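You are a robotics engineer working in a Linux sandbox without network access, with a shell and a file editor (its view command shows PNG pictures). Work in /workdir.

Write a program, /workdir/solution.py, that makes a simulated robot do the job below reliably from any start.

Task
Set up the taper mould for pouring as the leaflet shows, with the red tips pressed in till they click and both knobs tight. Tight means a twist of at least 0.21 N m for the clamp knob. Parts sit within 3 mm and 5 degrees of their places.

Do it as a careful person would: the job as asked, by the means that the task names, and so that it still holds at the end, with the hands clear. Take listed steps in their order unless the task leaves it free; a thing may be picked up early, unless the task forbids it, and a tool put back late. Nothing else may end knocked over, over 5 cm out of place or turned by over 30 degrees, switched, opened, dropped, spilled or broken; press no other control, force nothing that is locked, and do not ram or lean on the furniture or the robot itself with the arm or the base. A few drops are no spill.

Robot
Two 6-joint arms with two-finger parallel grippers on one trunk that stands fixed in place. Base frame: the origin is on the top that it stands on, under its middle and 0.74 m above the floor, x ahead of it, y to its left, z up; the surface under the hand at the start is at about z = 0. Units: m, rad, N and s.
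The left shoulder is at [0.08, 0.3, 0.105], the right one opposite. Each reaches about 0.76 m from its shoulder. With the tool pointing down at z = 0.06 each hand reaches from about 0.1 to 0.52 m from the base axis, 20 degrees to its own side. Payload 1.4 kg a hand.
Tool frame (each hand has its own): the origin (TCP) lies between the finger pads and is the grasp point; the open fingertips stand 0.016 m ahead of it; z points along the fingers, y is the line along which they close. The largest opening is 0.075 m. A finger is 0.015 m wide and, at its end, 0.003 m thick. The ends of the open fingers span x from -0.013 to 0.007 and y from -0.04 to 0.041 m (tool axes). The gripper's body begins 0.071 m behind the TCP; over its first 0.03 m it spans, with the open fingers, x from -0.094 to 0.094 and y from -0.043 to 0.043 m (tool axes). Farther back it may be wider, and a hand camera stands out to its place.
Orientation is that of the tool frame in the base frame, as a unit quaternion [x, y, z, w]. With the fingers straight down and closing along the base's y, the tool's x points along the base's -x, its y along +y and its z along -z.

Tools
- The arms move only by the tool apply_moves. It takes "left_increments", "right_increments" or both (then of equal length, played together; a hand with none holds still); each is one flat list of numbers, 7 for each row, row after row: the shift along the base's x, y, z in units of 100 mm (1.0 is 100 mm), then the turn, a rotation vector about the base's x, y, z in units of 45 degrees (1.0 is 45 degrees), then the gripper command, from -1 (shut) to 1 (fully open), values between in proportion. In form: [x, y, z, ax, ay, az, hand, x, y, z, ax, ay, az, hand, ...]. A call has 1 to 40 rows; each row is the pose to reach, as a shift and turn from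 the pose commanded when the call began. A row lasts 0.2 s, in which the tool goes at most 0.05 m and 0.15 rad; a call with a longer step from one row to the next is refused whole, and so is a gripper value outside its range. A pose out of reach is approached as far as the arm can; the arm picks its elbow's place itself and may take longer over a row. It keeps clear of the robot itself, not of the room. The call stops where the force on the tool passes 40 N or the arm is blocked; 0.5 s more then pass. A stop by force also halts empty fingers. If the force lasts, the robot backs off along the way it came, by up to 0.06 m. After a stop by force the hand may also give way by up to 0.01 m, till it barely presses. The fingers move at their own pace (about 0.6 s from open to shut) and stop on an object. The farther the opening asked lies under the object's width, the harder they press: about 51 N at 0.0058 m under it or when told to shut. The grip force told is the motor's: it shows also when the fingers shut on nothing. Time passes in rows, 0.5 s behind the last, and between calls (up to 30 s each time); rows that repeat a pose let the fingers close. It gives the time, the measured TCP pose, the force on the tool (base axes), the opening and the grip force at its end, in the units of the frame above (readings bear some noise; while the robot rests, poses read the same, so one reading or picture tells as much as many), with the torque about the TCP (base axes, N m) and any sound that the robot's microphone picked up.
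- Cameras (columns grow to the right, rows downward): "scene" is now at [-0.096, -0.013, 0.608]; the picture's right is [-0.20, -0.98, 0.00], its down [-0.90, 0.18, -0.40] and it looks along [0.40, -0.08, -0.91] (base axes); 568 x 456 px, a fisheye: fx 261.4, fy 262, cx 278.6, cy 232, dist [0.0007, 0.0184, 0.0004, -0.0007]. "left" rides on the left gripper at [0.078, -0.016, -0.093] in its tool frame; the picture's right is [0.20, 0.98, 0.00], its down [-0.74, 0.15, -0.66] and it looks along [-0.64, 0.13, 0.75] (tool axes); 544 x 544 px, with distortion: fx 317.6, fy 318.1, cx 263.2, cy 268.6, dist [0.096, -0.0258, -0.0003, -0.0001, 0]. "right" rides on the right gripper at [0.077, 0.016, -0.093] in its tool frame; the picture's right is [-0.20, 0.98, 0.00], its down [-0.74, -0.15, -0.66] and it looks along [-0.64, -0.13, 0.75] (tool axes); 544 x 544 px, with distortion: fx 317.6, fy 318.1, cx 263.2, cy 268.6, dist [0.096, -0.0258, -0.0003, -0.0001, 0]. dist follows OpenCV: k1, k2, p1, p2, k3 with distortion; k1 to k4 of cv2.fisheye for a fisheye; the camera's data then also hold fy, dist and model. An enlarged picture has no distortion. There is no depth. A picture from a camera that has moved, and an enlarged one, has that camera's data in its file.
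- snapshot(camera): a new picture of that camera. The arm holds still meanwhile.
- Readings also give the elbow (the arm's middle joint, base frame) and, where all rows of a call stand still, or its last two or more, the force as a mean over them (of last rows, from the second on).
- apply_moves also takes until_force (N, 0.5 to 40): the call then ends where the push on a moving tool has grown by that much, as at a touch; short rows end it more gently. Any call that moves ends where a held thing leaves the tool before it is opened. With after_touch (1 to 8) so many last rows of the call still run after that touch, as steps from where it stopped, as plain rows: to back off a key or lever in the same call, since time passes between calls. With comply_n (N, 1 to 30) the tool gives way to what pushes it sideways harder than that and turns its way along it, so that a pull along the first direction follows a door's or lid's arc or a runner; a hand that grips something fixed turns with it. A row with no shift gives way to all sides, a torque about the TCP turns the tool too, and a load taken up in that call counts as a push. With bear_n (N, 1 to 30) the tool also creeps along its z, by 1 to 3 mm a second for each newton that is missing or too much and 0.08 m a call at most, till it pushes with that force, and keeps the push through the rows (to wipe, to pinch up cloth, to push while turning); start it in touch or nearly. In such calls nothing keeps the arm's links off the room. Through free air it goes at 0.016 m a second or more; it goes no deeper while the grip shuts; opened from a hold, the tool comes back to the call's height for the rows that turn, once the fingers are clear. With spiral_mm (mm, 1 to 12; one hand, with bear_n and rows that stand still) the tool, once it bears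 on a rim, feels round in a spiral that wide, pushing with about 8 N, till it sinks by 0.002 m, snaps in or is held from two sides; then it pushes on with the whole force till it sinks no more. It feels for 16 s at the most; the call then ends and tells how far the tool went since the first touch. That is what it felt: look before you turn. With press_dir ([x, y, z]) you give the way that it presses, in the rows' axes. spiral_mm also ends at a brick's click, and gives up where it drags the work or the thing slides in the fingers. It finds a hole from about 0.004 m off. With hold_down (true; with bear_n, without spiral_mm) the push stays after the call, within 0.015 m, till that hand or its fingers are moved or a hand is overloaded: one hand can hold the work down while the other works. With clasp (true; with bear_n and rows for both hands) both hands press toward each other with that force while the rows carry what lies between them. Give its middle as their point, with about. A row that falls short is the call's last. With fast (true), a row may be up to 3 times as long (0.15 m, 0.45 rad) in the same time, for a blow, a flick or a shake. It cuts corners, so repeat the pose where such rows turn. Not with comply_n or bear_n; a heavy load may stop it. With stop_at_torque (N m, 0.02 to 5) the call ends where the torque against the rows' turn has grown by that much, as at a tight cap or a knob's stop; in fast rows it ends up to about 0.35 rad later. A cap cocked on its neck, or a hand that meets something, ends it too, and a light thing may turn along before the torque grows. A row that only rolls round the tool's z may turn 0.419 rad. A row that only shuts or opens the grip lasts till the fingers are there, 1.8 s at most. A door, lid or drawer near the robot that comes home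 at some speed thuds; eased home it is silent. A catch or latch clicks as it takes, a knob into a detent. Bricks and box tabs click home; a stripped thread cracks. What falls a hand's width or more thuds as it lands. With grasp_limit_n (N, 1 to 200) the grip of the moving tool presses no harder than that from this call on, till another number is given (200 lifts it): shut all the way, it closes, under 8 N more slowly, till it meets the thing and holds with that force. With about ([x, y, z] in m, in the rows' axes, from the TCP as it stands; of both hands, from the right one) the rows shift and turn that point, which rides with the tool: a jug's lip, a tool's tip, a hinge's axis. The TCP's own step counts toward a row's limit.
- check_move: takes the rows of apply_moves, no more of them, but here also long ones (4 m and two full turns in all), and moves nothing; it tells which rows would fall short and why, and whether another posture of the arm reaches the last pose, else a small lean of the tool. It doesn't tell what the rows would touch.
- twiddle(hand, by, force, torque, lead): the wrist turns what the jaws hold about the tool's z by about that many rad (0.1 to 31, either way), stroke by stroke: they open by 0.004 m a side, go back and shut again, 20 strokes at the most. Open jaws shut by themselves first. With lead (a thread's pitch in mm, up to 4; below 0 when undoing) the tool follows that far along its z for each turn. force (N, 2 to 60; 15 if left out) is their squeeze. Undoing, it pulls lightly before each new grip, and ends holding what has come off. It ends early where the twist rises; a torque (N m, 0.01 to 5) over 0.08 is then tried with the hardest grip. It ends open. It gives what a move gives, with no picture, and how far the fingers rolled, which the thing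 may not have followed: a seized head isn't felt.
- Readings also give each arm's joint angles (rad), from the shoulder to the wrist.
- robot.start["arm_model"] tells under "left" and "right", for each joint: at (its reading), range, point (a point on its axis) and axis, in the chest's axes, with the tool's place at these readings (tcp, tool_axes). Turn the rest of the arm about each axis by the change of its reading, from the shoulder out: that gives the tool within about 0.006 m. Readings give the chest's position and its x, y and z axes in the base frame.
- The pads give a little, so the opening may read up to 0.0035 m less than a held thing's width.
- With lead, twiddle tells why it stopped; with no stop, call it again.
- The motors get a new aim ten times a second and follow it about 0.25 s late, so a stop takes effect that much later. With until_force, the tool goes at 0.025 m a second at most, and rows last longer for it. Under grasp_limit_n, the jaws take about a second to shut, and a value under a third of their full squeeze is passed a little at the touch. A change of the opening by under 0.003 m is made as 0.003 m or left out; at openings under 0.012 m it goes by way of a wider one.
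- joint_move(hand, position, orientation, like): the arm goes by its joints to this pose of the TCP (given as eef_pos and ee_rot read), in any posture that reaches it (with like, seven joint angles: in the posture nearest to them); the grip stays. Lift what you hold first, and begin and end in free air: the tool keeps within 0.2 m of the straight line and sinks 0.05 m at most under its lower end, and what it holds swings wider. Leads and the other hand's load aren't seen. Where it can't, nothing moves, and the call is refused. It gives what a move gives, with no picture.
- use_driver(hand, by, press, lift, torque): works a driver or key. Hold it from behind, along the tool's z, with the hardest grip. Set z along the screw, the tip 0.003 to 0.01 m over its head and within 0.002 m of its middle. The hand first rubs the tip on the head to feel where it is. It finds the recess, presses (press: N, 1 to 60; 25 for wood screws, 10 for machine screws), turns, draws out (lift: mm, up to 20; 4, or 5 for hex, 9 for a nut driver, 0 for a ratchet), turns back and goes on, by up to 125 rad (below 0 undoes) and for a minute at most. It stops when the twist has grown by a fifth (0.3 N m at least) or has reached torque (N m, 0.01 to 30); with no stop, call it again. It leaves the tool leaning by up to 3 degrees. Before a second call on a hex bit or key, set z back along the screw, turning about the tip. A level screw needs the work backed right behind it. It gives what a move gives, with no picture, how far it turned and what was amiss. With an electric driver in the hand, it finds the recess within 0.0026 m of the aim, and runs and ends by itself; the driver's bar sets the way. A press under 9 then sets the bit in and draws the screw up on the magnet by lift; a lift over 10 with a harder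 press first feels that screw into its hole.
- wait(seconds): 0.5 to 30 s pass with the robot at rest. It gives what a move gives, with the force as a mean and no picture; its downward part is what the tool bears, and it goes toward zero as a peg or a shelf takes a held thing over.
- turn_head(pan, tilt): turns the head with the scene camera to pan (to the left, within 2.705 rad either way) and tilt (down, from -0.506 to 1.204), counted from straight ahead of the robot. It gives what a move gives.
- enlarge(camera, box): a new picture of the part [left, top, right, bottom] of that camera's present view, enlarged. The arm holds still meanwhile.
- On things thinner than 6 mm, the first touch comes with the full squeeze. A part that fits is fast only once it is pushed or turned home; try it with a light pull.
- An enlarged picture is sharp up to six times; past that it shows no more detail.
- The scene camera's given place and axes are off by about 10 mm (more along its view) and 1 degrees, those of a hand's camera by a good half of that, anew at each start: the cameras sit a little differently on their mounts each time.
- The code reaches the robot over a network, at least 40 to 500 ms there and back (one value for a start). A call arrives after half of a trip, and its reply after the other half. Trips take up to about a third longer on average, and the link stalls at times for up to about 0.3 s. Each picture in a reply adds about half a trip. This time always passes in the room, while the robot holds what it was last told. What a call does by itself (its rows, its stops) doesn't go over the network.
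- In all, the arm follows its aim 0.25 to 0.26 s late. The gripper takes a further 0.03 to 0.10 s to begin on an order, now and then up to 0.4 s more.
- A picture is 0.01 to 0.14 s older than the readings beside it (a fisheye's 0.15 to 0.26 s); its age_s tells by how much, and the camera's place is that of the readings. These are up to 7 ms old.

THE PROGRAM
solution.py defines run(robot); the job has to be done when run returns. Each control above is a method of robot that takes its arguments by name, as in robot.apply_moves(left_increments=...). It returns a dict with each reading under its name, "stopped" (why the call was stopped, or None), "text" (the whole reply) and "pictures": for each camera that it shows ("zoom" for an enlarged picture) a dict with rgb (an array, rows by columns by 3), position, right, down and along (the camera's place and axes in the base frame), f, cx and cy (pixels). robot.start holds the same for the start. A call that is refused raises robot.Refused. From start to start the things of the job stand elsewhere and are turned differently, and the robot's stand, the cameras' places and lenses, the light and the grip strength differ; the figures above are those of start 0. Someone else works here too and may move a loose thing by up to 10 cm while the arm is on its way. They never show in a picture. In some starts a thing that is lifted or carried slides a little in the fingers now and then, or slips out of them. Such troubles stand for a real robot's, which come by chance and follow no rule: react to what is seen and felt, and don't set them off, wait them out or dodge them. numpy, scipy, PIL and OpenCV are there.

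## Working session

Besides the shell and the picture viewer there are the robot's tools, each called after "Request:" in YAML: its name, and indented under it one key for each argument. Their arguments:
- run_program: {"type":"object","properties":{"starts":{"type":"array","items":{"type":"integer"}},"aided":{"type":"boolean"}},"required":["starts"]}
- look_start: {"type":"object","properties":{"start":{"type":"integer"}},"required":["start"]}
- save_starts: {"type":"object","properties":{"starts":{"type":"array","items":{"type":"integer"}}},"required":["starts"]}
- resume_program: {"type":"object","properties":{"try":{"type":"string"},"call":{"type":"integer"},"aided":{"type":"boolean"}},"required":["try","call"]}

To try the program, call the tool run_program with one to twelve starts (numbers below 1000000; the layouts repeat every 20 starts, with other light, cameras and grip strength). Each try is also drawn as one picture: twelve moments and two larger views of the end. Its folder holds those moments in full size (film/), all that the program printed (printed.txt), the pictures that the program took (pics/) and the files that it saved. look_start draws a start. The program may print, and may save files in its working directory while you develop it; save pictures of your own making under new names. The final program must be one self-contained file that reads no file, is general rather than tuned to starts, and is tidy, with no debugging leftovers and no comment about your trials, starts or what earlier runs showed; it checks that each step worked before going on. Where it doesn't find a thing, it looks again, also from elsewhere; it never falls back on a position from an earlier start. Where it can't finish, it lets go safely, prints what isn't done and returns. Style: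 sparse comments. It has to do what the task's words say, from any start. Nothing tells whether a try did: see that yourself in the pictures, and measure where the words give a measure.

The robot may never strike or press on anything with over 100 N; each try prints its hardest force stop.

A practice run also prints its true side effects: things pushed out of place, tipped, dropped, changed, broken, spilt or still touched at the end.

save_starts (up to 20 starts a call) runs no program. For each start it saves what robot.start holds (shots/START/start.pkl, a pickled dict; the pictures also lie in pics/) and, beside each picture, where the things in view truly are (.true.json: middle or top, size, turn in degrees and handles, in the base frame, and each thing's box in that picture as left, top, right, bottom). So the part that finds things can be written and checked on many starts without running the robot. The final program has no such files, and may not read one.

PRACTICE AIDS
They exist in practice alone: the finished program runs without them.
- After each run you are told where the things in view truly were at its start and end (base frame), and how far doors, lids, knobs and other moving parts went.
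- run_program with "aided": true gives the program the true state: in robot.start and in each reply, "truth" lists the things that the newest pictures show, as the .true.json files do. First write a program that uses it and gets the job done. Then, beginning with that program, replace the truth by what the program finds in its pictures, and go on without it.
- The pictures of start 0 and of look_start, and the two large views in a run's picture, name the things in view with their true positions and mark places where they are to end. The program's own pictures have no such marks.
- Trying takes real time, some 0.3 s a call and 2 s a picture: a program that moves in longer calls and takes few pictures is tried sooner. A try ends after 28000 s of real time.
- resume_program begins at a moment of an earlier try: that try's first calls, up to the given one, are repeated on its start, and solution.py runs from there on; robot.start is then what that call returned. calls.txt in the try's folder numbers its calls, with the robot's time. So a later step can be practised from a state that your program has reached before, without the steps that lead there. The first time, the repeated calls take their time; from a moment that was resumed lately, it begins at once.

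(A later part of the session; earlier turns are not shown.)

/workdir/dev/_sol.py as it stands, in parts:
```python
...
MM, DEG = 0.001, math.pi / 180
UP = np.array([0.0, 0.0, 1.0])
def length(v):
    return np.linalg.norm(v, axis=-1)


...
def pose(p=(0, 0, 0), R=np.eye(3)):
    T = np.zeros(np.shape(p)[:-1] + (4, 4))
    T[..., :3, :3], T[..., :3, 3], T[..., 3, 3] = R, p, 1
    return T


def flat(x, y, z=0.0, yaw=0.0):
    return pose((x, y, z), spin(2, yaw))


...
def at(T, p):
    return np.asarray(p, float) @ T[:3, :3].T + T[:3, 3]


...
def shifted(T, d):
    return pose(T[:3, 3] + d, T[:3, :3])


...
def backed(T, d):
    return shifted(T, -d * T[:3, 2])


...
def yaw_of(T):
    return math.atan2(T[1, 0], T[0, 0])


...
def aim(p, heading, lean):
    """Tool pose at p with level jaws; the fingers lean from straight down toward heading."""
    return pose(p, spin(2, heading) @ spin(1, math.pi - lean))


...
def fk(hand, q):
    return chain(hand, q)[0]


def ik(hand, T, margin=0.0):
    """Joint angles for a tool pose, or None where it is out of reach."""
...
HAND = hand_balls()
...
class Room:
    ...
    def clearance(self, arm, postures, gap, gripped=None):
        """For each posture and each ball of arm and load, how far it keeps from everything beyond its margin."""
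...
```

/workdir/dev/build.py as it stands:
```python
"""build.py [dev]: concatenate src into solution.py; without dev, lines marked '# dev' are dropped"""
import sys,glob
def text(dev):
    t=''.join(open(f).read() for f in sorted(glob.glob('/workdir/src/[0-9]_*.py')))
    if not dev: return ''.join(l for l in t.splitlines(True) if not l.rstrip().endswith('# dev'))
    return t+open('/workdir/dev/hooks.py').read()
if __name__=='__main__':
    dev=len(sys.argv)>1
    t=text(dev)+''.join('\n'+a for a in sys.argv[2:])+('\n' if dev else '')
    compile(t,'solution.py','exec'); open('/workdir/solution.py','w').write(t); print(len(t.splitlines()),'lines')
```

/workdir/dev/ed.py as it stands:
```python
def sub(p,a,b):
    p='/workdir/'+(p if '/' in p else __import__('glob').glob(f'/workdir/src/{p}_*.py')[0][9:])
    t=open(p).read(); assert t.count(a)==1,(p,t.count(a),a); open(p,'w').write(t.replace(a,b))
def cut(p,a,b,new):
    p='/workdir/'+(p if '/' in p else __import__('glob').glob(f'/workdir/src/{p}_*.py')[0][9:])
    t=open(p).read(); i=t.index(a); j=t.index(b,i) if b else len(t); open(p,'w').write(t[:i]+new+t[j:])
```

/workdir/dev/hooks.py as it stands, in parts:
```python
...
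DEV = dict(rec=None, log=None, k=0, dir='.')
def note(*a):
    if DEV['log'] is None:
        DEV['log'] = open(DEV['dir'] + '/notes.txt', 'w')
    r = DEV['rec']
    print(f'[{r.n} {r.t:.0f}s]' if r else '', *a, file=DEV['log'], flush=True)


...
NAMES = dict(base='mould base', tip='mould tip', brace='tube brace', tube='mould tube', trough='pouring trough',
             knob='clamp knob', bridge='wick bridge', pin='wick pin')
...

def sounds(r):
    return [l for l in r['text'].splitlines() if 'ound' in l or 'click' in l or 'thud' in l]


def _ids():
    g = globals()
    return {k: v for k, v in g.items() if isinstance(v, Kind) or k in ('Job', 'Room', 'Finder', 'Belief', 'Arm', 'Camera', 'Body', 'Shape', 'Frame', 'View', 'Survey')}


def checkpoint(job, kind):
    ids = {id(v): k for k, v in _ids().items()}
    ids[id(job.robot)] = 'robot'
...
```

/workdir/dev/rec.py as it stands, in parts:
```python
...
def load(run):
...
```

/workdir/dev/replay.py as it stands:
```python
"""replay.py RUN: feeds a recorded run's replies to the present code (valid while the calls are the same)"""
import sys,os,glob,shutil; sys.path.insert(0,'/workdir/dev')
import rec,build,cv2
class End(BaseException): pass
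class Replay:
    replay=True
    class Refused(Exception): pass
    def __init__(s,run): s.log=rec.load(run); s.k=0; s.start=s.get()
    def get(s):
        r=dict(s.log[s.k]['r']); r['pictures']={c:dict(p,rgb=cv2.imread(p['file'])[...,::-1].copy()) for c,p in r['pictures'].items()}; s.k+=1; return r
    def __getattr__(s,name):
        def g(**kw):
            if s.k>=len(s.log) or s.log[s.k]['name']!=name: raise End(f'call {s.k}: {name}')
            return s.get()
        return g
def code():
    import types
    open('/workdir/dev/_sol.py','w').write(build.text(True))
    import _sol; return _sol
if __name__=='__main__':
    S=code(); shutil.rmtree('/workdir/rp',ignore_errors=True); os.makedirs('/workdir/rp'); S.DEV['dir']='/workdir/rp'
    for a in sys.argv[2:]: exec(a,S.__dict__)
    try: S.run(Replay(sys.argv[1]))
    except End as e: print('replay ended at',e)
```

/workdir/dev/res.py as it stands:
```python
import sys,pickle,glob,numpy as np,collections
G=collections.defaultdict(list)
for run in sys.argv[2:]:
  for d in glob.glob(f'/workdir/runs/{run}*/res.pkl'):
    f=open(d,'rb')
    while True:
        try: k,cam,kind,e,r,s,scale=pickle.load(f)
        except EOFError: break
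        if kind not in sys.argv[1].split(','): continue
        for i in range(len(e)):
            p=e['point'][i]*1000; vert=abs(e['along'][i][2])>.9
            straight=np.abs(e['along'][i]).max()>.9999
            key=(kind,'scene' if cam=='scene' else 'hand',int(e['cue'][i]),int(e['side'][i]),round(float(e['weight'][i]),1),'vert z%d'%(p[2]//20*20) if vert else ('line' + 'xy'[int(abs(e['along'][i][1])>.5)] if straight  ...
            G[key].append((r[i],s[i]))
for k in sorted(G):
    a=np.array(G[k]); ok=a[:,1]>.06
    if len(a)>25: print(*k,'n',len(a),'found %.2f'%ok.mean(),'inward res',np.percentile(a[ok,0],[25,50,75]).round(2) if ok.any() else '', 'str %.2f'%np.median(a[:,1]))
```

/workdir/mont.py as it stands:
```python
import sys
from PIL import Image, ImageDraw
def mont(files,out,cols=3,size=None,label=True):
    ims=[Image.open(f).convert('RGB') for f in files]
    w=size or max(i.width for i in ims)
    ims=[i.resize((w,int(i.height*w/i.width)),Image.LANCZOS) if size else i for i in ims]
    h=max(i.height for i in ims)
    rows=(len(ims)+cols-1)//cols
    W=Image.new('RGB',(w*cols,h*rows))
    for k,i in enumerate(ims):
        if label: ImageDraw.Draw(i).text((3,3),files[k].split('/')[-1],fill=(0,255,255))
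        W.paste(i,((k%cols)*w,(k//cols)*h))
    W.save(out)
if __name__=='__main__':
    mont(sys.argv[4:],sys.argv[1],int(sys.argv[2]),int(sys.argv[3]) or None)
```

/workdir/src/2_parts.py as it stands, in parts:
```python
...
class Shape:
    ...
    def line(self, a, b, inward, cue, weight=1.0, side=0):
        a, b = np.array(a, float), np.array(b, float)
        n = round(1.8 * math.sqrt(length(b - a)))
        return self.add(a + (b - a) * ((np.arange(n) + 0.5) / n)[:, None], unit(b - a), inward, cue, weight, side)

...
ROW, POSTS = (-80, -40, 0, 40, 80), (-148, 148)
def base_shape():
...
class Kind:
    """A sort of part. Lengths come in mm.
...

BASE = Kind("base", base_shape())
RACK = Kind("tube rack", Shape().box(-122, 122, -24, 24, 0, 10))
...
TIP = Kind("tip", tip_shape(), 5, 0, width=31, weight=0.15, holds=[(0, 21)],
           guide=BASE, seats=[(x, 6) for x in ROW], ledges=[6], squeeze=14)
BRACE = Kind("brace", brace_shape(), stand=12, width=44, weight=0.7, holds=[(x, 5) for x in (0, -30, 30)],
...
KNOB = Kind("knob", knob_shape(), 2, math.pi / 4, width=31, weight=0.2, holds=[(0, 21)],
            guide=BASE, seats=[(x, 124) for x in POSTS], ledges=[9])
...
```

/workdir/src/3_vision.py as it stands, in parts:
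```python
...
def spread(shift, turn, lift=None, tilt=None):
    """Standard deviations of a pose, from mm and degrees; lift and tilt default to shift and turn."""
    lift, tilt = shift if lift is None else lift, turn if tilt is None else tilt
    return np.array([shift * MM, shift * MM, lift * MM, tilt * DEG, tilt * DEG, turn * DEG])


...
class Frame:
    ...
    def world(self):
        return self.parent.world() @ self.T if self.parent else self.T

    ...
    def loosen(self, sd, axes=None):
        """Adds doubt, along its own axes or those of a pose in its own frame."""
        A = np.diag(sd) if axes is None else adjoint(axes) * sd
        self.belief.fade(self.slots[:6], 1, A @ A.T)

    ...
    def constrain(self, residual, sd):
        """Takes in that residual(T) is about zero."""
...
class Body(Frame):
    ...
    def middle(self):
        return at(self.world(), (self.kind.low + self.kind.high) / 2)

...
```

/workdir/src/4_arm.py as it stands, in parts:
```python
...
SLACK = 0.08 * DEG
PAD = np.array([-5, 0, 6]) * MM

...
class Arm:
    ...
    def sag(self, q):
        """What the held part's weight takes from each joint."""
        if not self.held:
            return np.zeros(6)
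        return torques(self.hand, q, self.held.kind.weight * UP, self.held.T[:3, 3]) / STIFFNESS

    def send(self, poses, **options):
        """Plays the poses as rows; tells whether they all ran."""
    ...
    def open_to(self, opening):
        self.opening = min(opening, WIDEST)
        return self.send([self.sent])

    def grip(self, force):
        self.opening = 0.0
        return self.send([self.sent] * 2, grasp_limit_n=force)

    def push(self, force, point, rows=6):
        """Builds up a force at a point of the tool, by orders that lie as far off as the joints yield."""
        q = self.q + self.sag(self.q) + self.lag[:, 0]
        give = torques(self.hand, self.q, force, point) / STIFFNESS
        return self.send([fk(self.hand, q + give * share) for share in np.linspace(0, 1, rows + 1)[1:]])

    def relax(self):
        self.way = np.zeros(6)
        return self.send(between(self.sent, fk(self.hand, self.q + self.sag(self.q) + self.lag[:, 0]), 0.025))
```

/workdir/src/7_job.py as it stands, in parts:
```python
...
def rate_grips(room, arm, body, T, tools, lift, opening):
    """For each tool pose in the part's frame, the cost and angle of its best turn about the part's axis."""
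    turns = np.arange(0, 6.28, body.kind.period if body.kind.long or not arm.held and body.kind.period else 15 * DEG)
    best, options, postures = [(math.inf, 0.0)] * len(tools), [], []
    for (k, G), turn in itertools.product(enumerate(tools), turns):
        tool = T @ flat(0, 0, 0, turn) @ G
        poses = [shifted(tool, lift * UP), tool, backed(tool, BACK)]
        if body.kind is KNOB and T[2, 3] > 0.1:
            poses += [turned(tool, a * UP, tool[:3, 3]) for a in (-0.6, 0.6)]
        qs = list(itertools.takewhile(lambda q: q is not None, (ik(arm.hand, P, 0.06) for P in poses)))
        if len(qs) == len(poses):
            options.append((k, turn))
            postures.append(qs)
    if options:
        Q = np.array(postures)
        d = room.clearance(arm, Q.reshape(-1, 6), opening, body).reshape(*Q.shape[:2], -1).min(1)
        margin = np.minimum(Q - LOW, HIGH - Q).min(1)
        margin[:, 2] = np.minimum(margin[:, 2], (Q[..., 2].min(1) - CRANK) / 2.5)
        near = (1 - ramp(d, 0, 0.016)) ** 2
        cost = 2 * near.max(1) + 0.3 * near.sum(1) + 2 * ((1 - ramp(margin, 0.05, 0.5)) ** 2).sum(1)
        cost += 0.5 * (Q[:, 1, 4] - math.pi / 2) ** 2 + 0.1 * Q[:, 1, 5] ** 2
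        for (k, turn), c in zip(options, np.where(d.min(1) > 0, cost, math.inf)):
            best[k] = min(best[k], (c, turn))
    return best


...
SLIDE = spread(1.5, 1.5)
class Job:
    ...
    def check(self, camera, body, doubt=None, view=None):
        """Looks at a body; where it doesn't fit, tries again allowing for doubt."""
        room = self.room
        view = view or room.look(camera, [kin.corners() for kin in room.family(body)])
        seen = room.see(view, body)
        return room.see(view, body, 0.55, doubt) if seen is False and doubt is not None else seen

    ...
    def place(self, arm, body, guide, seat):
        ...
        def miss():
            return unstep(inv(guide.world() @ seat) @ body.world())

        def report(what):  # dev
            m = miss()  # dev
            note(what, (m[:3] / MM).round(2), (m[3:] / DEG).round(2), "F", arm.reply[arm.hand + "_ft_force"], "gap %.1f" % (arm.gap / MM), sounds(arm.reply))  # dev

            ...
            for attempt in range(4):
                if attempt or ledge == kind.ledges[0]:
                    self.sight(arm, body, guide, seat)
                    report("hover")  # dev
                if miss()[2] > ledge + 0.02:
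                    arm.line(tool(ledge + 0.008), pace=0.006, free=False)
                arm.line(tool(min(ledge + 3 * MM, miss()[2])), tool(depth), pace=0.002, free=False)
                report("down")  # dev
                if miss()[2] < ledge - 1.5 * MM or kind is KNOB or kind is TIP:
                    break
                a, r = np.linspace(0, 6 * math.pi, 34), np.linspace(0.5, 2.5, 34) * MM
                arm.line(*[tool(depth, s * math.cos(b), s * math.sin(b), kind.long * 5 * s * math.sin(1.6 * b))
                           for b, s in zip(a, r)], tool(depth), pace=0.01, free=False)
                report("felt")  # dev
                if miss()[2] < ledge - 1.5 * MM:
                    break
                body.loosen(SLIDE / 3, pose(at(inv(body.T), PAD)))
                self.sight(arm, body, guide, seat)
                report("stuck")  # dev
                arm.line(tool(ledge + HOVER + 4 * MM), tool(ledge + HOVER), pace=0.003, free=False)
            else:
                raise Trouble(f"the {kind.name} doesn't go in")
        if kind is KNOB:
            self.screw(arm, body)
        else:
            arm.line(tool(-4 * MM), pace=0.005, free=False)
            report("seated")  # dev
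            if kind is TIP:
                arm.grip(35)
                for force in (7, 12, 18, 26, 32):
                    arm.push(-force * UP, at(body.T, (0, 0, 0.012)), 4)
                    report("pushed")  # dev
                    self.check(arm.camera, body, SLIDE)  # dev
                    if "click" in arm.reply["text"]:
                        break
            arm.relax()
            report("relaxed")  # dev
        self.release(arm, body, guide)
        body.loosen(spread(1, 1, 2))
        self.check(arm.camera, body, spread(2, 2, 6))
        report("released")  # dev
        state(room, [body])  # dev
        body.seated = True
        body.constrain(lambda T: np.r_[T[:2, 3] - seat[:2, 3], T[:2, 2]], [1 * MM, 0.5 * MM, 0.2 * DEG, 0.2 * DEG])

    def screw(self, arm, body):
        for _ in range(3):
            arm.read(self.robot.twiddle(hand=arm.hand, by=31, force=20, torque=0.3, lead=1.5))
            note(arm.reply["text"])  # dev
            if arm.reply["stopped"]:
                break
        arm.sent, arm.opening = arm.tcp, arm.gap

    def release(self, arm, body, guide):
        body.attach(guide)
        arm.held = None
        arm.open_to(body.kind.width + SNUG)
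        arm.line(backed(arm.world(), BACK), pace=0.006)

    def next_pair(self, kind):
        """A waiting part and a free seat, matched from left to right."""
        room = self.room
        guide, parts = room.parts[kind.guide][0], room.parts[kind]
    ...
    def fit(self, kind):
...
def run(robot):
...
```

Request:
resume_program:
  try: "015_start14"
  call: 25
  aided: true

```text
start 14: the program ran to its end; ended at 102 s after 48 calls; force stops 0; side effects: mould tip is still touched; picture: runs/016_start14/film.png
truly, at the start (base frame, m): mould base middle [0.318, 0.047, 0.068], turned -84.0 degrees; mould tube middle [0.392, 0.48, 0.06], turned -90.0 degrees; wick pin middle [0.362, -0.198, 0.085], turned -88.0 degrees; mould tube middle [0.392, 0.432, 0.06], turned -90.0 degrees; wick pin middle [0.363, -0.243, 0.085], turned -88.0 degrees; mould tube middle [0.392, 0.384, 0.06], turned -90.0 degrees; wick pin middle [0.364, -0.288, 0.085], turned -88.0 degrees; mould tube middle [0.392, 0.336, 0.06], turned -90.0 degrees; wick pin middle [0.366, -0.332, 0.085], turned -88.0 degrees; mould tube middle [0.391, 0.288, 0.06], turned -90.0 degrees; wick pin middle [0.367, -0.377, 0.085], turned -88.0 degrees; tube brace middle [0.483, -0.175, 0.017], turned -94.0 degrees; pouring trough middle [0.491, 0.226, 0.014], turned -89.0 degrees; wick bridge middle [0.408, 0.052, 0.006], turned -90.0 degrees; mould tip middle [0.293, 0.309, 0.012], turned 172.0 degrees; mould tip middle [0.201, 0.367, 0.012], turned 1.0 degrees
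truly, at the end (base frame, m): mould base middle [0.318, 0.047, 0.068], turned -84.0 degrees; mould tube middle [0.392, 0.48, 0.06], turned -90.0 degrees; wick pin middle [0.362, -0.198, 0.085], turned -88.0 degrees; mould tube middle [0.392, 0.432, 0.06], turned -90.0 degrees; wick pin middle [0.363, -0.243, 0.085], turned -88.0 degrees; mould tube middle [0.392, 0.384, 0.06], turned -90.0 degrees; wick pin middle [0.364, -0.288, 0.085], turned -88.0 degrees; mould tube middle [0.392, 0.336, 0.06], turned -90.0 degrees; wick pin middle [0.366, -0.332, 0.085], turned -88.0 degrees; mould tube middle [0.391, 0.288, 0.06], turned -90.0 degrees; wick pin middle [0.367, -0.377, 0.085], turned -88.0 degrees; tube brace middle [0.483, -0.175, 0.017], turned -94.0 degrees; pouring trough middle [0.491, 0.226, 0.014], turned -89.0 degrees; wick bridge middle [0.408, 0.052, 0.006], turned -90.0 degrees; mould tip middle [0.293, 0.309, 0.012], turned 172.0 degrees; mould tip middle [0.327, 0.502, 0.024], turned -119.0 degrees
Not done: the tip can't be put in as it is held
```

```bash
cd /workdir; ls runs | tail -1; grep -v 'see#\|travel' runs/016*/notes.txt | cut -c1-170 | head -90
```

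```text
016_start14
[25 22s] ==== PLAN tip left cost 6.0 lean 0 0.08
[37 52s] calibrated left [-1.39 -0.16  0.58  0.36 -1.32 -0.09] [  83.54  -11.49 -103.16]
[37 52s]     base [316.8  48.6  66.3] yaw 96.1 tilt 0.1 sd [1.9 2.2 0.1] true [318.  47.  68.] -84.0 0
[39 61s]     tip [378.7 542.3  12. ] yaw 0.0 tilt 0.0 sd [1.8 2.3 0.1]
[41 63s] at grip [-0.63 -0.7  -1.75]
[42 65s] shut 28.5 9.7
[44 66s] in hand [-0.15 -0.07  2.32] [-0.03  1.39  0.11]
[49 75s] hover [ 0.71 -0.67 14.38] [-0.13 -0.03 -0.15] F [-0.5, 0.2, -0.4] gap 29.2 []
[50 77s] down [0.09 0.41 6.82] [-0.1   0.05 -0.22] F [1.4, -1.6, 5.3] gap 30.0 []
[51 78s] seated [ 0.56 -0.32  5.17] [-0.   -0.13 -0.05] F [0.9, -1.6, 8.3] gap 30.0 []
[53 81s] pushed [ 0.94 -0.13  4.91] [ 0.08 -0.08 -0.12] F [-0.8, 0.8, 6.6] gap 29.6 []
[55 82s] pushed [ 1.2  -0.06  4.2 ] [ 0.19 -0.17 -0.12] F [-1.2, 0.2, 10.9] gap 29.6 []
[57 84s] pushed [1.37 0.18 1.61] [ 0.22 -0.38 -0.11] F [-1.9, 0.2, 11.8] gap 29.6 []
[59 85s] pushed [ 1.97 -0.03 -1.56] [ 0.09 -0.56 -0.14] F [0.3, -2.3, 25.1] gap 29.6 []
[61 87s] pushed [ 3.81 -1.23 -5.03] [-0.34 -1.09 -0.06] F [-0.1, 0.4, 30.7] gap 29.6 []
[63 88s] relaxed [ 1.16 -0.36  0.23] [-0.09 -0.35 -0.08] F [1.2, -0.8, 4.1] gap 29.6 []
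[66 92s] released [ 0.93 -0.55  0.31] [ 0.26  0.04 -0.08] F [0.3, 0.4, -2.1] gap 39.6 []
[66 92s]     tip [304.3 129.4  18.3] yaw -173.8 tilt 0.3 sd [1.6 1.8 1.1]
[66 92s] ==== PLAN tip left cost 5.4 lean 30 0.04
[68 96s]     tip [316.3 505.   12. ] yaw -0.0 tilt 0.0 sd [1.5 1.8 0.1] true [328. 504.  12.] -122.0 0
[70 99s] at grip [-0.61 -0.73  0.26]
[71 101s] shut 28.099999999999998 10.7
[73 102s] in hand [ 2.74 -0.2   2.4 ] [ 0.01  0.43 -0.22]
```

```bash
cd /workdir/dev; ls ../runs/016_start14/pics | head -8; python3 - <<'EOF'
import rec
L=rec.load('016')
base=set(l.split(':')[0] for l in L[1]['r']['text'].splitlines())
for e in L[25:40]:
    if e['name']=='apply_moves':
        print(e['n'],[l for l in e['r']['text'].splitlines() if l.split(':')[0] not in base and 'mean' not in l],[k for k in e['r'] if k not in L[1]['r']], e['r']['left_eef_pos'], [(t['centre'],t['tilt']) for t in e['r'].get('truth',[]) if 'tip' in t['name'] and t['centre'][1]<.2 and t['centre'][0]>.25])
EOF
sed -i 's/S.DEV\[.dir.\]=.\/workdir\/rp.$/&/' replay.py; cat > t1.py <<'EOF'
from replay import *
S=code(); S.DEV['dir']='/workdir/rp'; S.OPT=dict(cp='/workdir/runs/015_start14/cp0025.pkl',draw=False)
old=S.rate_grips
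def rg(room,arm,body,T,tools,lift,opening):
    r=old(room,arm,body,T,tools,lift,opening)
    if len(tools)==1 and r[0][0]==S.math.inf:
        np=S.np
        for turn in np.arange(24)*15:
            tool=T@S.flat(0,0,0,turn*S.DEG)@tools[0]
            qs=[S.ik(arm.hand,P,.06) for P in (S.shifted(tool,lift*S.UP),tool,S.backed(tool,S.BACK))]
            if all(q is not None for q in qs):
                d=room.clearance(arm,np.array(qs),opening,body); k=np.unravel_index(d.argmin(),d.shape); print(turn,(d.min()*1e3).round(1),k,S.HAND[k[1]]*1e3 if k[1]<len(S.HAND) else '')
    return r
S.rate_grips=rg
S.run(Replay('016'))
EOF
python3 t1.py
```

```text
029_zoom.json
029_zoom.png
032_zoom.json
032_zoom.png
034_zoom.json
034_zoom.png
037_zoom.json
037_zoom.png
50 [] [] [0.309, 0.1253, 0.0416] []
51 [] [] [0.3085, 0.126, 0.0399] []
52 [] ['left_mean force', 'right_mean force'] [0.3084, 0.126, 0.0397] []
53 [] [] [0.3082, 0.1257, 0.0397] []
55 [] [] [0.3081, 0.1256, 0.0391] []
57 [] [] [0.308, 0.1255, 0.0363] []
59 [] [] [0.3074, 0.1255, 0.0331] []
61 [] [] [0.3059, 0.1262, 0.0296] []
63 [] [] [0.3082, 0.1256, 0.0354] []
64 [] ['left_mean force', 'right_mean force'] [0.3079, 0.126, 0.0357] [][ WARN:0@0.290] global loadsave.cpp:275 findDecoder imread_('/workdir/runs/016_start14/pics/000_zoom.png'): can't open/read file: check file path/integrity
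Traceback (most recent call last):
  File "/workdir/dev/t1.py", line 15, in <module>
    S.run(Replay('016'))
          ~~~~~~^^^^^^^
  File "/workdir/dev/replay.py", line 8, in __init__
    def __init__(s,run): s.log=rec.load(run); s.k=0; s.start=s.get()
                                                             ~~~~~^^
  File "/workdir/dev/replay.py", line 10, in get
    r=dict(s.log[s.k]['r']); r['pictures']={c:dict(p,rgb=cv2.imread(p['file'])[...,::-1].copy()) for c,p in r['pictures'].items()}; s.k+=1; return r
                                                         ~~~~~~~~~~~~~~~~~~~~~^^^^^^^^^^
TypeError: 'NoneType' object is not subscriptable
```

```bash
cd /workdir/dev; python3 - <<'EOF'
import rec
L=rec.load('016')
for e in L[22:43]:
    t=e['r'].get('truth'); t=t['things'] if isinstance(t,dict) else t or []
    print(e['n'],e['name'],[(x['centre'],x['tilt'],x['foot_top_z']) for x in t if 'tip' in x['name'] and x['centre'][1]<.2 and x['centre'][0]>.25], e['r'].get('left_moment'))
print([e for e in L if e['n']==57][0]['r']['text'][:420])
print(t[0] if t else '')
EOF
grep 'see#' ../runs/016_start14/notes.txt | sed -n 12,26p; cd ..;R=runs/016_start14; python3 mont.py pics/m.png 3 500 $R/see00{16,17,18,19,20,21}.jpg
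```

```text
47 enlarge [] None
48 enlarge [] None
49 enlarge [] None
50 apply_moves [] [-0.05, 0.03, -0.02]
51 apply_moves [] [0.0, 0.04, -0.02]
52 apply_moves [] [0.02, 0.0, -0.05]
53 apply_moves [] [-0.04, -0.04, 0.02]
54 enlarge [] None
55 apply_moves [] [-0.02, -0.06, 0.02]
56 enlarge [] None
57 apply_moves [] [-0.02, -0.07, 0.02]
58 enlarge [] None
59 apply_moves [] [0.04, -0.08, 0.0]
60 enlarge [] None
61 apply_moves [] [-0.06, -0.18, -0.11]
62 enlarge [] None
63 apply_moves [] [-0.04, -0.14, 0.01]
64 apply_moves [] [0.04, 0.02, -0.01]
65 apply_moves [] [-0.03, -0.01, 0.0]
66 enlarge [] None
67 apply_moves [] [0.03, 0.02, -0.01]
time: 83.8
left_eef_pos: [0.308, 0.1255, 0.0363]
left_ee_rot: [0.463, 0.887, 0.01, -0.001]
left_ft_force: [-1.9, 0.2, 11.8]
left_moment: [-0.02, -0.07, 0.02]
left_finger_gap: 0.0296
left_grip_force: 33.9
left_joint angles: [0.667, 0.333, 0.0, 1.794, 1.019, 1.59, -0.295]
left_elbow: [0.1439, 0.2339, 0.355]
right_eef_pos: [0.3022, -0.2993, 0.5544]
right_ee_rot: [0.0, 0.56, 0.002, 0.829]
right_ft_force: [0.0, 0.1, 0.5]

{'name': 'mould base', 'centre': [0.318, 0.047, 0.068], 'size': [0.34, 0.08, 0.135], 'yaw': -84.0, 'tilt': 0, 'foot_top_z': [0.0, 0.135]}
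[48 75s]   see#12 left tip n=45 shown=0.79 share=0.87 chi=1 [0.1 0.1 0. ] [0.1 0.  0. ]
[49 75s]   see#13 scene base n=348 shown=0.84 share=0.90 chi=5 [-0.   0.3  0.5] [ 0. -0.  0.]
[49 75s]   see#14 scene tip n=21 shown=0.36 share=0.76 chi=1 [ 0.1 -0.1  0. ] [0. 0. 0.]
[54 81s]   see#15 left tip n=32 shown=0.56 share=0.84 chi=1 [0.1 0.1 0. ] [ 0.1 -0.   0. ]
[56 82s]   see#16 left tip n=32 shown=0.56 share=0.78 chi=1 [0.1 0.1 0. ] [0. 0. 0.]
[58 84s]   see#17 left tip n=30 shown=0.53 share=0.77 chi=0 [0. 0. 0.] [0. 0. 0.]
[60 85s]   see#18 left tip n=30 shown=0.53 share=0.69 chi=1 [0.  0.  0.1] [ 0.  0. -0.]
[62 87s]   see#19 left tip n=29 shown=0.51 share=0.74 chi=1 [-0.   0.1  0.1] [ 0.  0. -0.]
[66 92s]   see#20 left tip n=41 shown=0.72 share=0.95 chi=1 [-0.3 -0.2  0.1] [0.3 0.4 0. ]
[68 96s]   see#21 left tip n=57 shown=1.00 share=0.91 chi=7 [-2.2 -0.3 -1.6] [-0.1  0.2  0.1]
[70 99s]   see#22 left tip n=58 shown=1.00 share=0.77 chi=1 [-0.1 -0.1 -0.3] [-0.  0. -0.]
[73 102s]   see#23 left tip n=43 shown=0.74 share=0.75 chi=2 [ 2.2 -0.3  0.3] [-0.1 -0.5 -0. ]
```

View /workdir/pics/m.png

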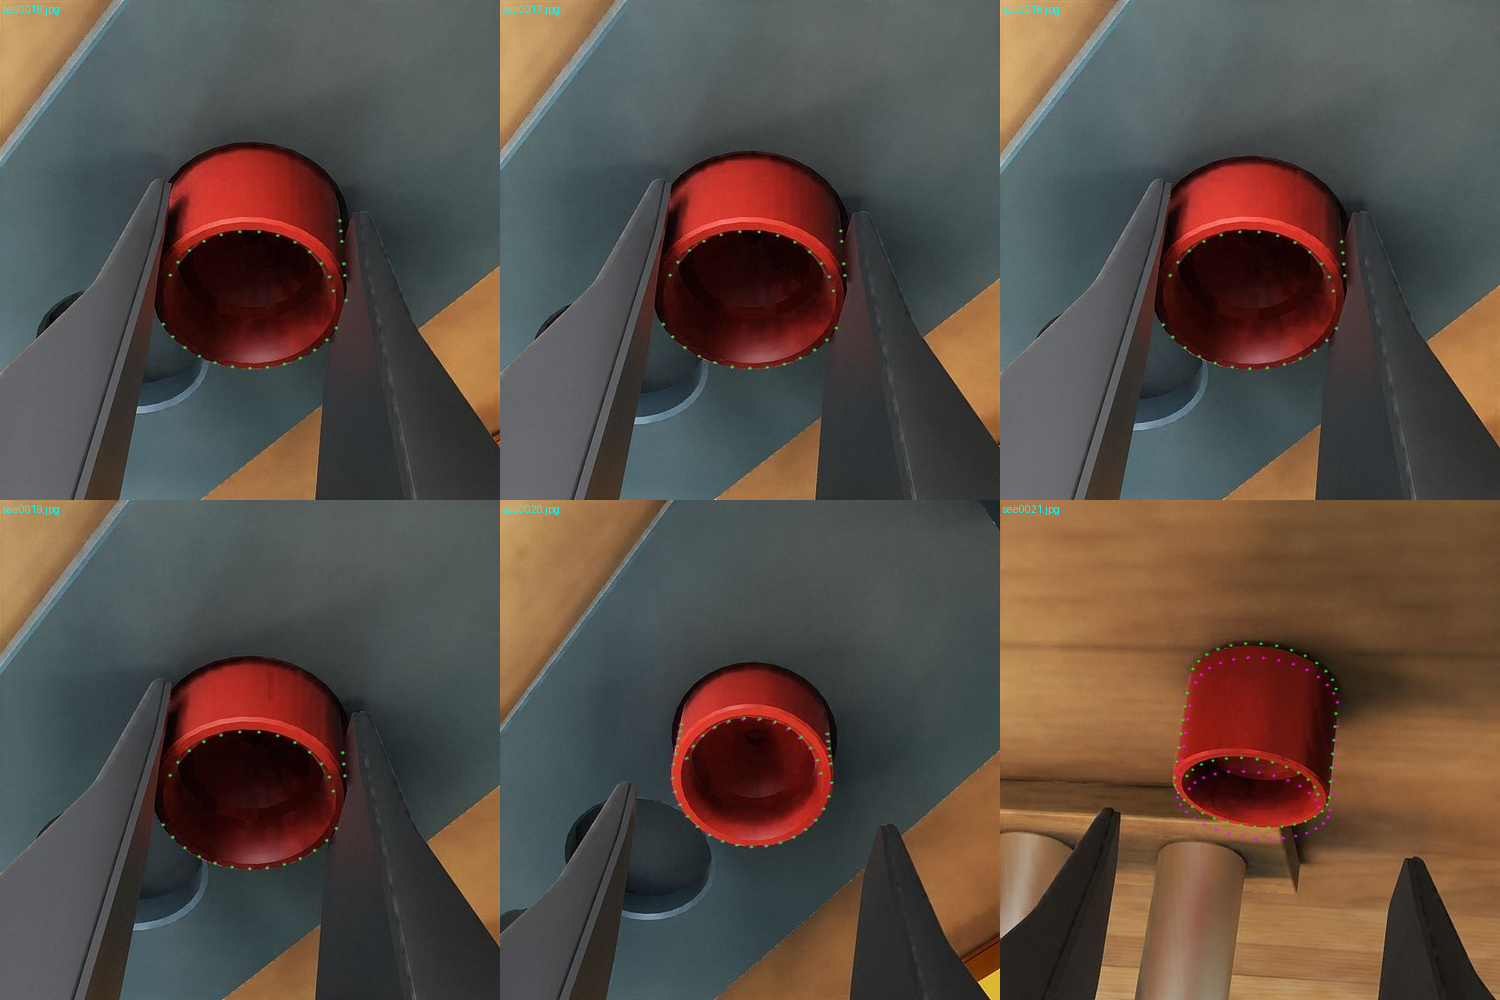

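```bash
cd /workdir/dev; python3 - <<'EOF'
import rec
L=rec.load('016')
for n in (66,73):
    t=[e for e in L if e['n']==n][0]['r']['truth']; t=t['things'] if isinstance(t,dict) else t
    print(n,[(x['name'][-5:],x['centre']) for x in t])
EOF
cat ../runs/016_start14/printed.txt | tail -3; sed -n 50,66p ../runs/016_start14/calls.txt; python3 -c "
from PIL import Image; i=Image.open('/workdir/runs/016_start14/film.png'); print(i.size); i.crop((0,i.height*55//100,i.width,i.height)).save('/workdir/pics/m.png')"
```

```text
66 [(' base', [0.318, 0.047, 0.068]), (' tube', [0.392, 0.48, 0.06]), ('k pin', [0.362, -0.198, 0.085]), (' tube', [0.392, 0.432, 0.06]), ('k pin', [0.363, -0.243, 0.085]), (' tube', [0.392, 0.384, 0.06]), ('k pin', [0.364, -0.288, 0.085]), (' tube', [0.392, 0.336, 0.06]), ('k pin', [0.366, -0.332, 0.085]), (' tube', [0.391, 0.288, 0.06]), ('k pin', [0.367, -0.377, 0.085]), ('brace', [0.483, -0.175, 0.017]), ('rough', [0.491, 0.226, 0.014]), ('ridge', [0.408, 0.052, 0.006]), ('d tip', [0.293, 0.309, 0.012]), ('d tip', [0.201, 0.367, 0.012])]
73 [(' base', [0.318, 0.047, 0.068]), (' tube', [0.392, 0.48, 0.06]), ('k pin', [0.362, -0.198, 0.085]), (' tube', [0.392, 0.432, 0.06]), ('k pin', [0.363, -0.243, 0.085]), (' tube', [0.392, 0.384, 0.06]), ('k pin', [0.364, -0.288, 0.085]), (' tube', [0.392, 0.336, 0.06]), ('k pin', [0.366, -0.332, 0.085]), (' tube', [0.391, 0.288, 0.06]), ('k pin', [0.367, -0.377, 0.085]), ('brace', [0.483, -0.175, 0.017]), ('rough', [0.491, 0.226, 0.014]), ('ridge', [0.408, 0.052, 0.006]), ('d tip', [0.293, 0.309, 0.012]), ('d tip', [0.327, 0.502, 0.024])]
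Not done: the tip can't be put in as it is held
50 77.3 s apply_moves
51 78.5 s apply_moves
52 79.5 s apply_moves
53 80.8 s apply_moves
54 80.9 s enlarge
55 82.3 s apply_moves
56 82.4 s enlarge
57 83.8 s apply_moves
58 83.9 s enlarge
59 85.3 s apply_moves
60 85.4 s enlarge
61 86.8 s apply_moves
62 86.9 s enlarge
63 88.2 s apply_moves
64 89.6 s apply_moves
65 91.6 s apply_moves
66 91.7 s enlarge
(1280, 1000)
```

View /workdir/pics/m.png

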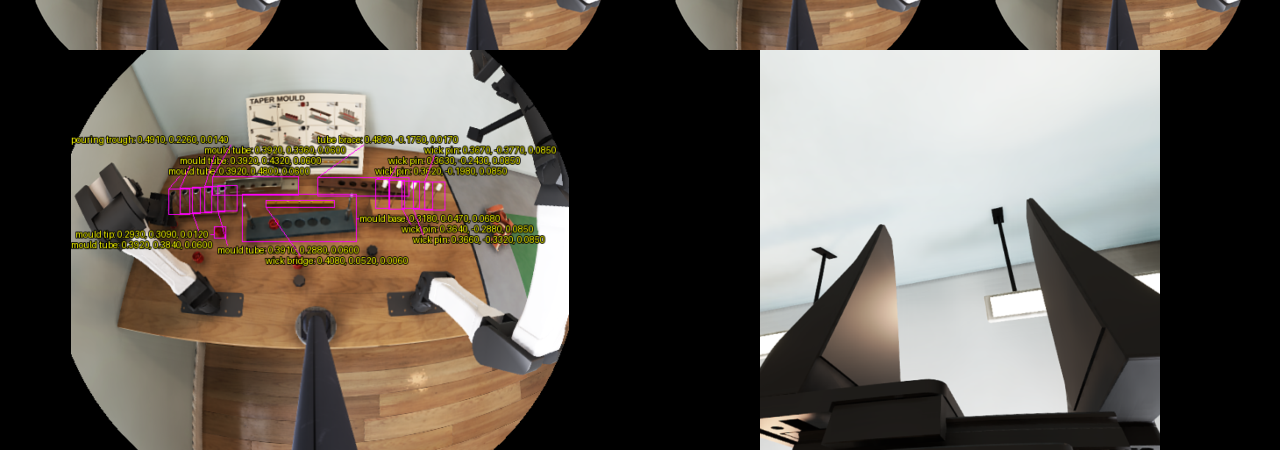

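```bash
cd /workdir/dev; python3 - <<'EOF'
import rec,collections
L=rec.load('016')
for e in L:
    t=e['r']['text'].lower()
    if 'click' in t or 'sound' in t or 'hear' in t: print(e['n'],e['name'],t[-300:])
print(collections.Counter(k for e in L for k in e['r']))
print([e for e in L if e['n']==58][0]['r']['text'])
print([e for e in L if e['n']==59][0]['r']['text'][-500:])
EOF
ls ../runs/016_start14 | grep -v see; grep -il click -r ../runs/016_start14 | head
```

```text
Counter({'stopped': 49, 'text': 49, 'truth': 49, 'pictures': 49, 'time': 28, 'left_eef_pos': 28, 'left_ee_rot': 28, 'left_ft_force': 28, 'left_moment': 28, 'left_finger_gap': 28, 'left_grip_force': 28, 'left_joint angles': 28, 'left_elbow': 28, 'right_eef_pos': 28, 'right_ee_rot': 28, 'right_ft_force': 28, 'right_moment': 28, 'right_finger_gap': 28, 'right_grip_force': 28, 'right_joint angles': 28, 'right_elbow': 28, 'chest position': 28, 'chest axes': 28, 'head pan, tilt': 28, "left joints allow a turn about the tool's z of": 27, '3.02 times; it has an f, cx and cy of its own': 11, '1.05 times; it has an f, cx and cy of its own': 4, 'left_mean force': 4, 'right_mean force': 4, '3.03 times; it has an f, cx and cy of its own': 2, '5.69 times; it has an f, cx and cy of its own': 1, 'arm_model': 1, '1.25 times; it has an f, cx and cy of its own': 1, '1.83 times; it has an f, cx and cy of its own': 1, '1.26 times; it has an f, cx and cy of its own': 1, '2.94 times; it has an f, cx and cy of its own': 1})
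3.02 times; it has an f, cx and cy of its own
pos: [0.3022, -0.2991, 0.5544]
right_ee_rot: [0.0, 0.56, 0.002, 0.829]
right_ft_force: [0.0, 0.6, 0.4]
right_moment: [0.01, 0.02, -0.04]
right_finger_gap: 0.0751
right_grip_force: 0.0
right_joint angles: [0.009, -0.705, 0.0, 1.604, 0.29, 1.578, 0.0]
right_elbow: [-0.0909, -0.301, 0.3061]
left joints allow a turn about the tool's z of: [1.745, -2.443]
chest position: [-0.0001, -0.0001, 0.1049]
chest axes: [[1.0, 0.0, 0.0003], [0.0, 1.0, 0.0001], [-0.0003, -0.0001, 1.0]]
head pan, tilt: [0.0, 1.1]
calls.txt
cp0025.pkl
cp0037.pkl
cp0066.pkl
film
film.png
log.pkl
notes.txt
pics
printed.txt
res.pkl
solution.py
../runs/016_start14/solution.py
```

```bash
cd /workdir/dev; python3 - <<'EOF'
from ed import *
sub('dev/replay.py',"for c,p in r['pictures'].items()}","for c,p in r['pictures'].items() if os.path.exists(p.get('file',''))}")
cut('dev/hooks.py','def sounds(r):','def _ids','''def sounds(r):
    return [l for l in r['text'].splitlines() if not l.startswith(('left', 'right', 'time', 'chest', 'head'))] or ''


def true_of(body):
    m = body.middle()
    c = [t for t in DEV['rec'].truth if t['name'] == NAMES.get(body.kind.name) and length(t['centre'] - m) < 0.02]
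    return ('true', c[0]['centre'], c[0]['foot_top_z'], c[0]['tilt']) if c else ()


''')
sub('7','''sounds(arm.reply))  # dev''','''sounds(arm.reply), *true_of(body))  # dev''')
sub('7','''                    report("pushed")  # dev
                    self.check(arm.camera, body, SLIDE)  # dev
''','''                    self.check(arm.camera, body, SLIDE)  # dev
                    report("pushed")  # dev
''')
EOF
python3 t1.py; cat > x.py <<'EOF'
def exp(job):
    room=job.room; arm=room.arms[0]
    body=min(room.parts[TIP],key=lambda b:length(b.middle()-[.293,.309,.012]))
    job.next_pair=lambda kind:(body,room.base,pose(TIP.seats[2]))
    job.fit(TIP)
    arm.open_to(0.0245)
    T=arm.world(); R=aim((0,0,0),yaw_of(T)+math.pi,0)[:3,:3]
    top=at(body.world(),(0,0,0.024))
    arm.line(pose(top+[0,0,.016+.012],R),pose(top+[0,0,.016+.006],R),pace=.005)
    job.check(arm.camera,body); top=at(body.world(),(0,0,0.024))
    arm.line(pose(top+[0,0,.016-.006],R),pace=.002,free=False)
    for f in (8,16,24,32,37):
        arm.push(-f*UP,np.array([0,0,.016]),4); job.check(arm.camera,body,SLIDE)
        note('top push',f,(arm.world()[:3,3]-top)/MM,arm.reply['left_ft_force'],sounds(arm.reply),*true_of(body))
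    arm.relax(); arm.line(shifted(arm.world(),.03*UP)); job.check(arm.camera,body,SLIDE); note(sounds(arm.reply),*true_of(body))
OPT=dict(cp='/workdir/runs/016_start14/cp0066.pkl',then=exp)
EOF
cd ..; python3 dev/build.py dev "$(cat dev/x.py)"
```

```text
Not done: the base is not seen
1623 lines
```

Request:
resume_program:
  try: "016_start14"
  call: 66
  aided: true

```text
start 14: the program ran to its end; ended at 140 s after 46 calls; force stops 0; side effects: none; picture: runs/017_start14/film.png
truly, at the start (base frame, m): mould base middle [0.318, 0.047, 0.068], turned -84.0 degrees; mould tube middle [0.392, 0.48, 0.06], turned -90.0 degrees; wick pin middle [0.362, -0.198, 0.085], turned -88.0 degrees; mould tube middle [0.392, 0.432, 0.06], turned -90.0 degrees; wick pin middle [0.363, -0.243, 0.085], turned -88.0 degrees; mould tube middle [0.392, 0.384, 0.06], turned -90.0 degrees; wick pin middle [0.364, -0.288, 0.085], turned -88.0 degrees; mould tube middle [0.392, 0.336, 0.06], turned -90.0 degrees; wick pin middle [0.366, -0.332, 0.085], turned -88.0 degrees; mould tube middle [0.391, 0.288, 0.06], turned -90.0 degrees; wick pin middle [0.367, -0.377, 0.085], turned -88.0 degrees; tube brace middle [0.483, -0.175, 0.017], turned -94.0 degrees; pouring trough middle [0.491, 0.226, 0.014], turned -89.0 degrees; wick bridge middle [0.408, 0.052, 0.006], turned -90.0 degrees; mould tip middle [0.293, 0.309, 0.012], turned 172.0 degrees; mould tip middle [0.201, 0.367, 0.012], turned 1.0 degrees
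truly, at the end (base frame, m): mould base middle [0.318, 0.047, 0.068], turned -84.0 degrees; mould tube middle [0.392, 0.48, 0.06], turned -90.0 degrees; wick pin middle [0.362, -0.198, 0.085], turned -88.0 degrees; wick pin middle [0.363, -0.243, 0.085], turned -88.0 degrees; wick pin middle [0.364, -0.288, 0.085], turned -88.0 degrees; wick pin middle [0.366, -0.332, 0.085], turned -88.0 degrees; mould tube middle [0.391, 0.288, 0.06], turned -90.0 degrees; wick pin middle [0.367, -0.377, 0.085], turned -88.0 degrees; tube brace middle [0.483, -0.175, 0.017], turned -94.0 degrees; pouring trough middle [0.491, 0.226, 0.014], turned -89.0 degrees; wick bridge middle [0.408, 0.052, 0.006], turned -90.0 degrees; mould tip middle [0.318, 0.047, 0.02], turned 119.0 degrees; mould tip middle [0.328, 0.504, 0.012], turned -122.0 degrees; mould tip middle [0.184, 0.05, 0.012], turned -67.0 degrees; mould tip middle [0.31, 0.127, 0.02], turned -163.0 degrees; clamp knob middle [0.22, -0.168, 0.013], turned -97.0 degrees
```

```bash
cd /workdir; ls runs | tail -1; grep -v 'see#\|travel' runs/017*/notes.txt | cut -c1-190 | head -90
```

```text
017_start14
[66 92s] ==== PLAN tip left cost 4.7 lean 30 0.0
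[68 96s]     tip [284.5 309.8  12. ] yaw -0.0 tilt 0.0 sd [0.5 1.6 0.1] true [293. 309.  12.] 172.0 0
[70 98s] at grip [1.77 0.43 0.74]
[71 100s] shut 28.9 10.4
[73 102s] in hand [3.72 0.15 0.74] [-0.09  1.66  0.02]
[78 107s] hover [-1.94 -0.44 11.42] [ 0.07  0.54 -0.14] F [-0.8, 1.7, 0.8] gap 29.6  true [0.318, 0.048, 0.032] [0.019, 0.044] 1
[79 109s] down [0.18 0.4  6.48] [0.04 0.2  0.02] F [-1.7, 1.1, 7.4] gap 30.3  true [0.32, 0.047, 0.027] [0.015, 0.04] 1
[80 110s] seated [0.21 0.19 6.08] [-0.    0.    0.13] F [-2.3, 1.5, 9.4] gap 30.3  true [0.32, 0.047, 0.027] [0.015, 0.039] 0
[83 113s] pushed [-1.   -0.3   5.61] [-0.12 -0.23  0.03] F [0.0, -1.6, 8.1] gap 30.0  true [0.319, 0.047, 0.027] [0.015, 0.039] 0
[85 114s] pushed [-2.94 -1.54  4.03] [-0.33  0.18 -0.13] F [0.4, -2.0, 9.0] gap 30.0  true [0.319, 0.048, 0.026] [0.014, 0.038] 0
[87 116s] pushed [-4.6  -3.44  0.35] [-0.71  0.77 -0.34] F [0.8, -1.7, 15.6] gap 30.0  true [0.318, 0.047, 0.023] [0.011, 0.036] 0
[89 117s] pushed [-8.59 -5.47 -5.75] [-1.17  1.86 -0.49] F [1.2, -2.2, 21.4] gap 30.0  true [0.318, 0.047, 0.023] [0.011, 0.036] 0
[91 119s] pushed [-9.35 -6.27 -6.68] [-1.39  2.   -0.61] F [1.1, -2.3, 30.5] gap 30.0  true [0.318, 0.047, 0.023] [0.011, 0.035] 0
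[92 121s] relaxed [-1.37 -2.03  2.22] [-0.55 -0.04 -0.18] F [-1.1, 0.3, 4.1] gap 30.0  true [0.318, 0.047, 0.023] [0.011, 0.035] 0
[95 124s] released [-1.76 -1.42  3.63] [-0.41 -0.52 -0.17] F [0.2, 0.2, -0.9] gap 38.9  true [0.318, 0.047, 0.023] [0.011, 0.035] 0
[95 124s]     tip [311.7  50.1  21.8] yaw -53.9 tilt 0.7 sd [1.2 2.5 1. ] true [318.  47.  23.] 119.0 0
[101 131s] top push 8 [ 0.08  0.5  14.72] [0.9, -0.7, 7.6]  true [0.318, 0.047, 0.023] [0.011, 0.035] 0
[103 133s] top push 16 [-0.84  0.28 12.53] [-2.2, 1.8, 13.0]  true [0.318, 0.047, 0.022] [0.01, 0.034] 1
[105 134s] top push 24 [-0.66 -0.36  9.41] [1.2, -0.5, 23.0] ['heard: snap'] true [0.318, 0.047, 0.02] [0.008, 0.032] 0
[107 136s] top push 32 [-2.27  0.87  4.21] [-0.8, 0.9, 28.3]  true [0.318, 0.047, 0.02] [0.008, 0.032] 0
[109 138s] top push 37 [-2.12  0.84  3.11] [-1.2, 1.1, 34.9]  true [0.318, 0.047, 0.02] [0.008, 0.032] 0
[112 140s]  true [0.318, 0.047, 0.02] [0.008, 0.032] 0
```

```bash
cd /workdir
cd dev; python3 - <<'EOF'
from ed import *
sub('2','BASE = Kind("base", base_shape())','BASE = Kind("base", base_shape(), stand=2.8)')
sub('2','seats=[(x, 6) for x in ROW], ledges=[6]','seats=[(x, 5.2) for x in ROW], ledges=[6.8]')
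sub('7','''        for (k, turn), c in zip(options, np.where(d.min(1) > 0, cost, math.inf)):''','''        cost += 3000 * np.maximum(-d.min(1), 0)
        for (k, turn), c in zip(options, np.where(d.min(1) > -2.5 * MM, cost, math.inf)):''')
sub('4','''        return self.send([fk(self.hand, q + give * share) for share in np.linspace(0, 1, rows + 1)[1:]])
''','''        return self.send([fk(self.hand, q + give * share) for share in (0.7, 0.8, 0.9, 1, 1, 1)])
''')
sub('4','def push(self, force, point, rows=6):','def push(self, force, point):')
sub('4','''        q = self.q + self.sag(self.q) + self.lag[:, 0]
        give''','''        q = self.q + self.sag(self.q) + self.lag[:, 0]
        self.way = np.zeros(6)
        give''')
cut('7','''        if kind is KNOB:
            self.screw''','''    def screw''','''        if kind is KNOB:
            self.screw(arm, body)
        elif kind is TIP:
            arm.grip(30)
            clicked = self.press(arm, at(body.T, (0, 0, 0.012)), (9, 15, 20))
            report("pushed %s" % clicked)  # dev
        else:
            arm.line(tool(-6 * MM), pace=0.005, free=False)
            report("seated")  # dev
            arm.relax()
        self.release(arm, body, guide)
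        body.loosen(spread(1, 1, 2))
        self.check(arm.camera, body, spread(2, 2, 6))
        report("released")  # dev
        if kind is TIP and not clicked:
            R = arm.world()[:3, :3]
            arm.opening = 0.0245

            def over(height):
                return pose(at(body.world(), (0, 0, kind.high[2] + height)) - R @ FINGERTIP, R)

            arm.line(over(0.014), over(0.008), pace=0.005)
            self.check(arm.camera, body)
            arm.line(over(-0.005), pace=0.002, free=False)
            clicked = self.press(arm, FINGERTIP, (12, 20, 27, 33, 35))
            arm.line(over(0.02), pace=0.006, free=False)
            body.loosen(spread(0.5, 1, 2))
            self.check(arm.camera, body, spread(2, 2, 6))
            report("pressed %s" % clicked)  # dev
        body.seated = True
        body.constrain(lambda T: np.r_[T[:2, 3] - seat[:2, 3], T[:2, 2]], [1 * MM, 0.5 * MM, 0.2 * DEG, 0.2 * DEG])

    def press(self, arm, point, forces):
        """Presses down harder and harder; tells whether it clicked."""
        clicked = False
        for force in forces:
            arm.push(-force * UP, point)
            note("   push", force, arm.reply[arm.hand + "_ft_force"], sounds(arm.reply))  # dev
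            clicked = "snap" in arm.reply["text"] or "click" in arm.reply["text"]
            if clicked or arm.reply["stopped"]:
                break
        arm.relax()
        arm.relax()
        return clicked

''')
sub('4','PAD = np.array([-5, 0, 6]) * MM','PAD, FINGERTIP = np.array([[-5, 0, 6], [-1, 0, 16]]) * MM')
sub('7','if miss()[2] < ledge - 1.5 * MM or kind is KNOB or kind is TIP:','if miss()[2] < ledge - 1.5 * MM or kind in (TIP, KNOB) or ledge < kind.ledges[0]:')
EOF
cd ..; python3 dev/build.py dev
```

```text
1631 lines
```

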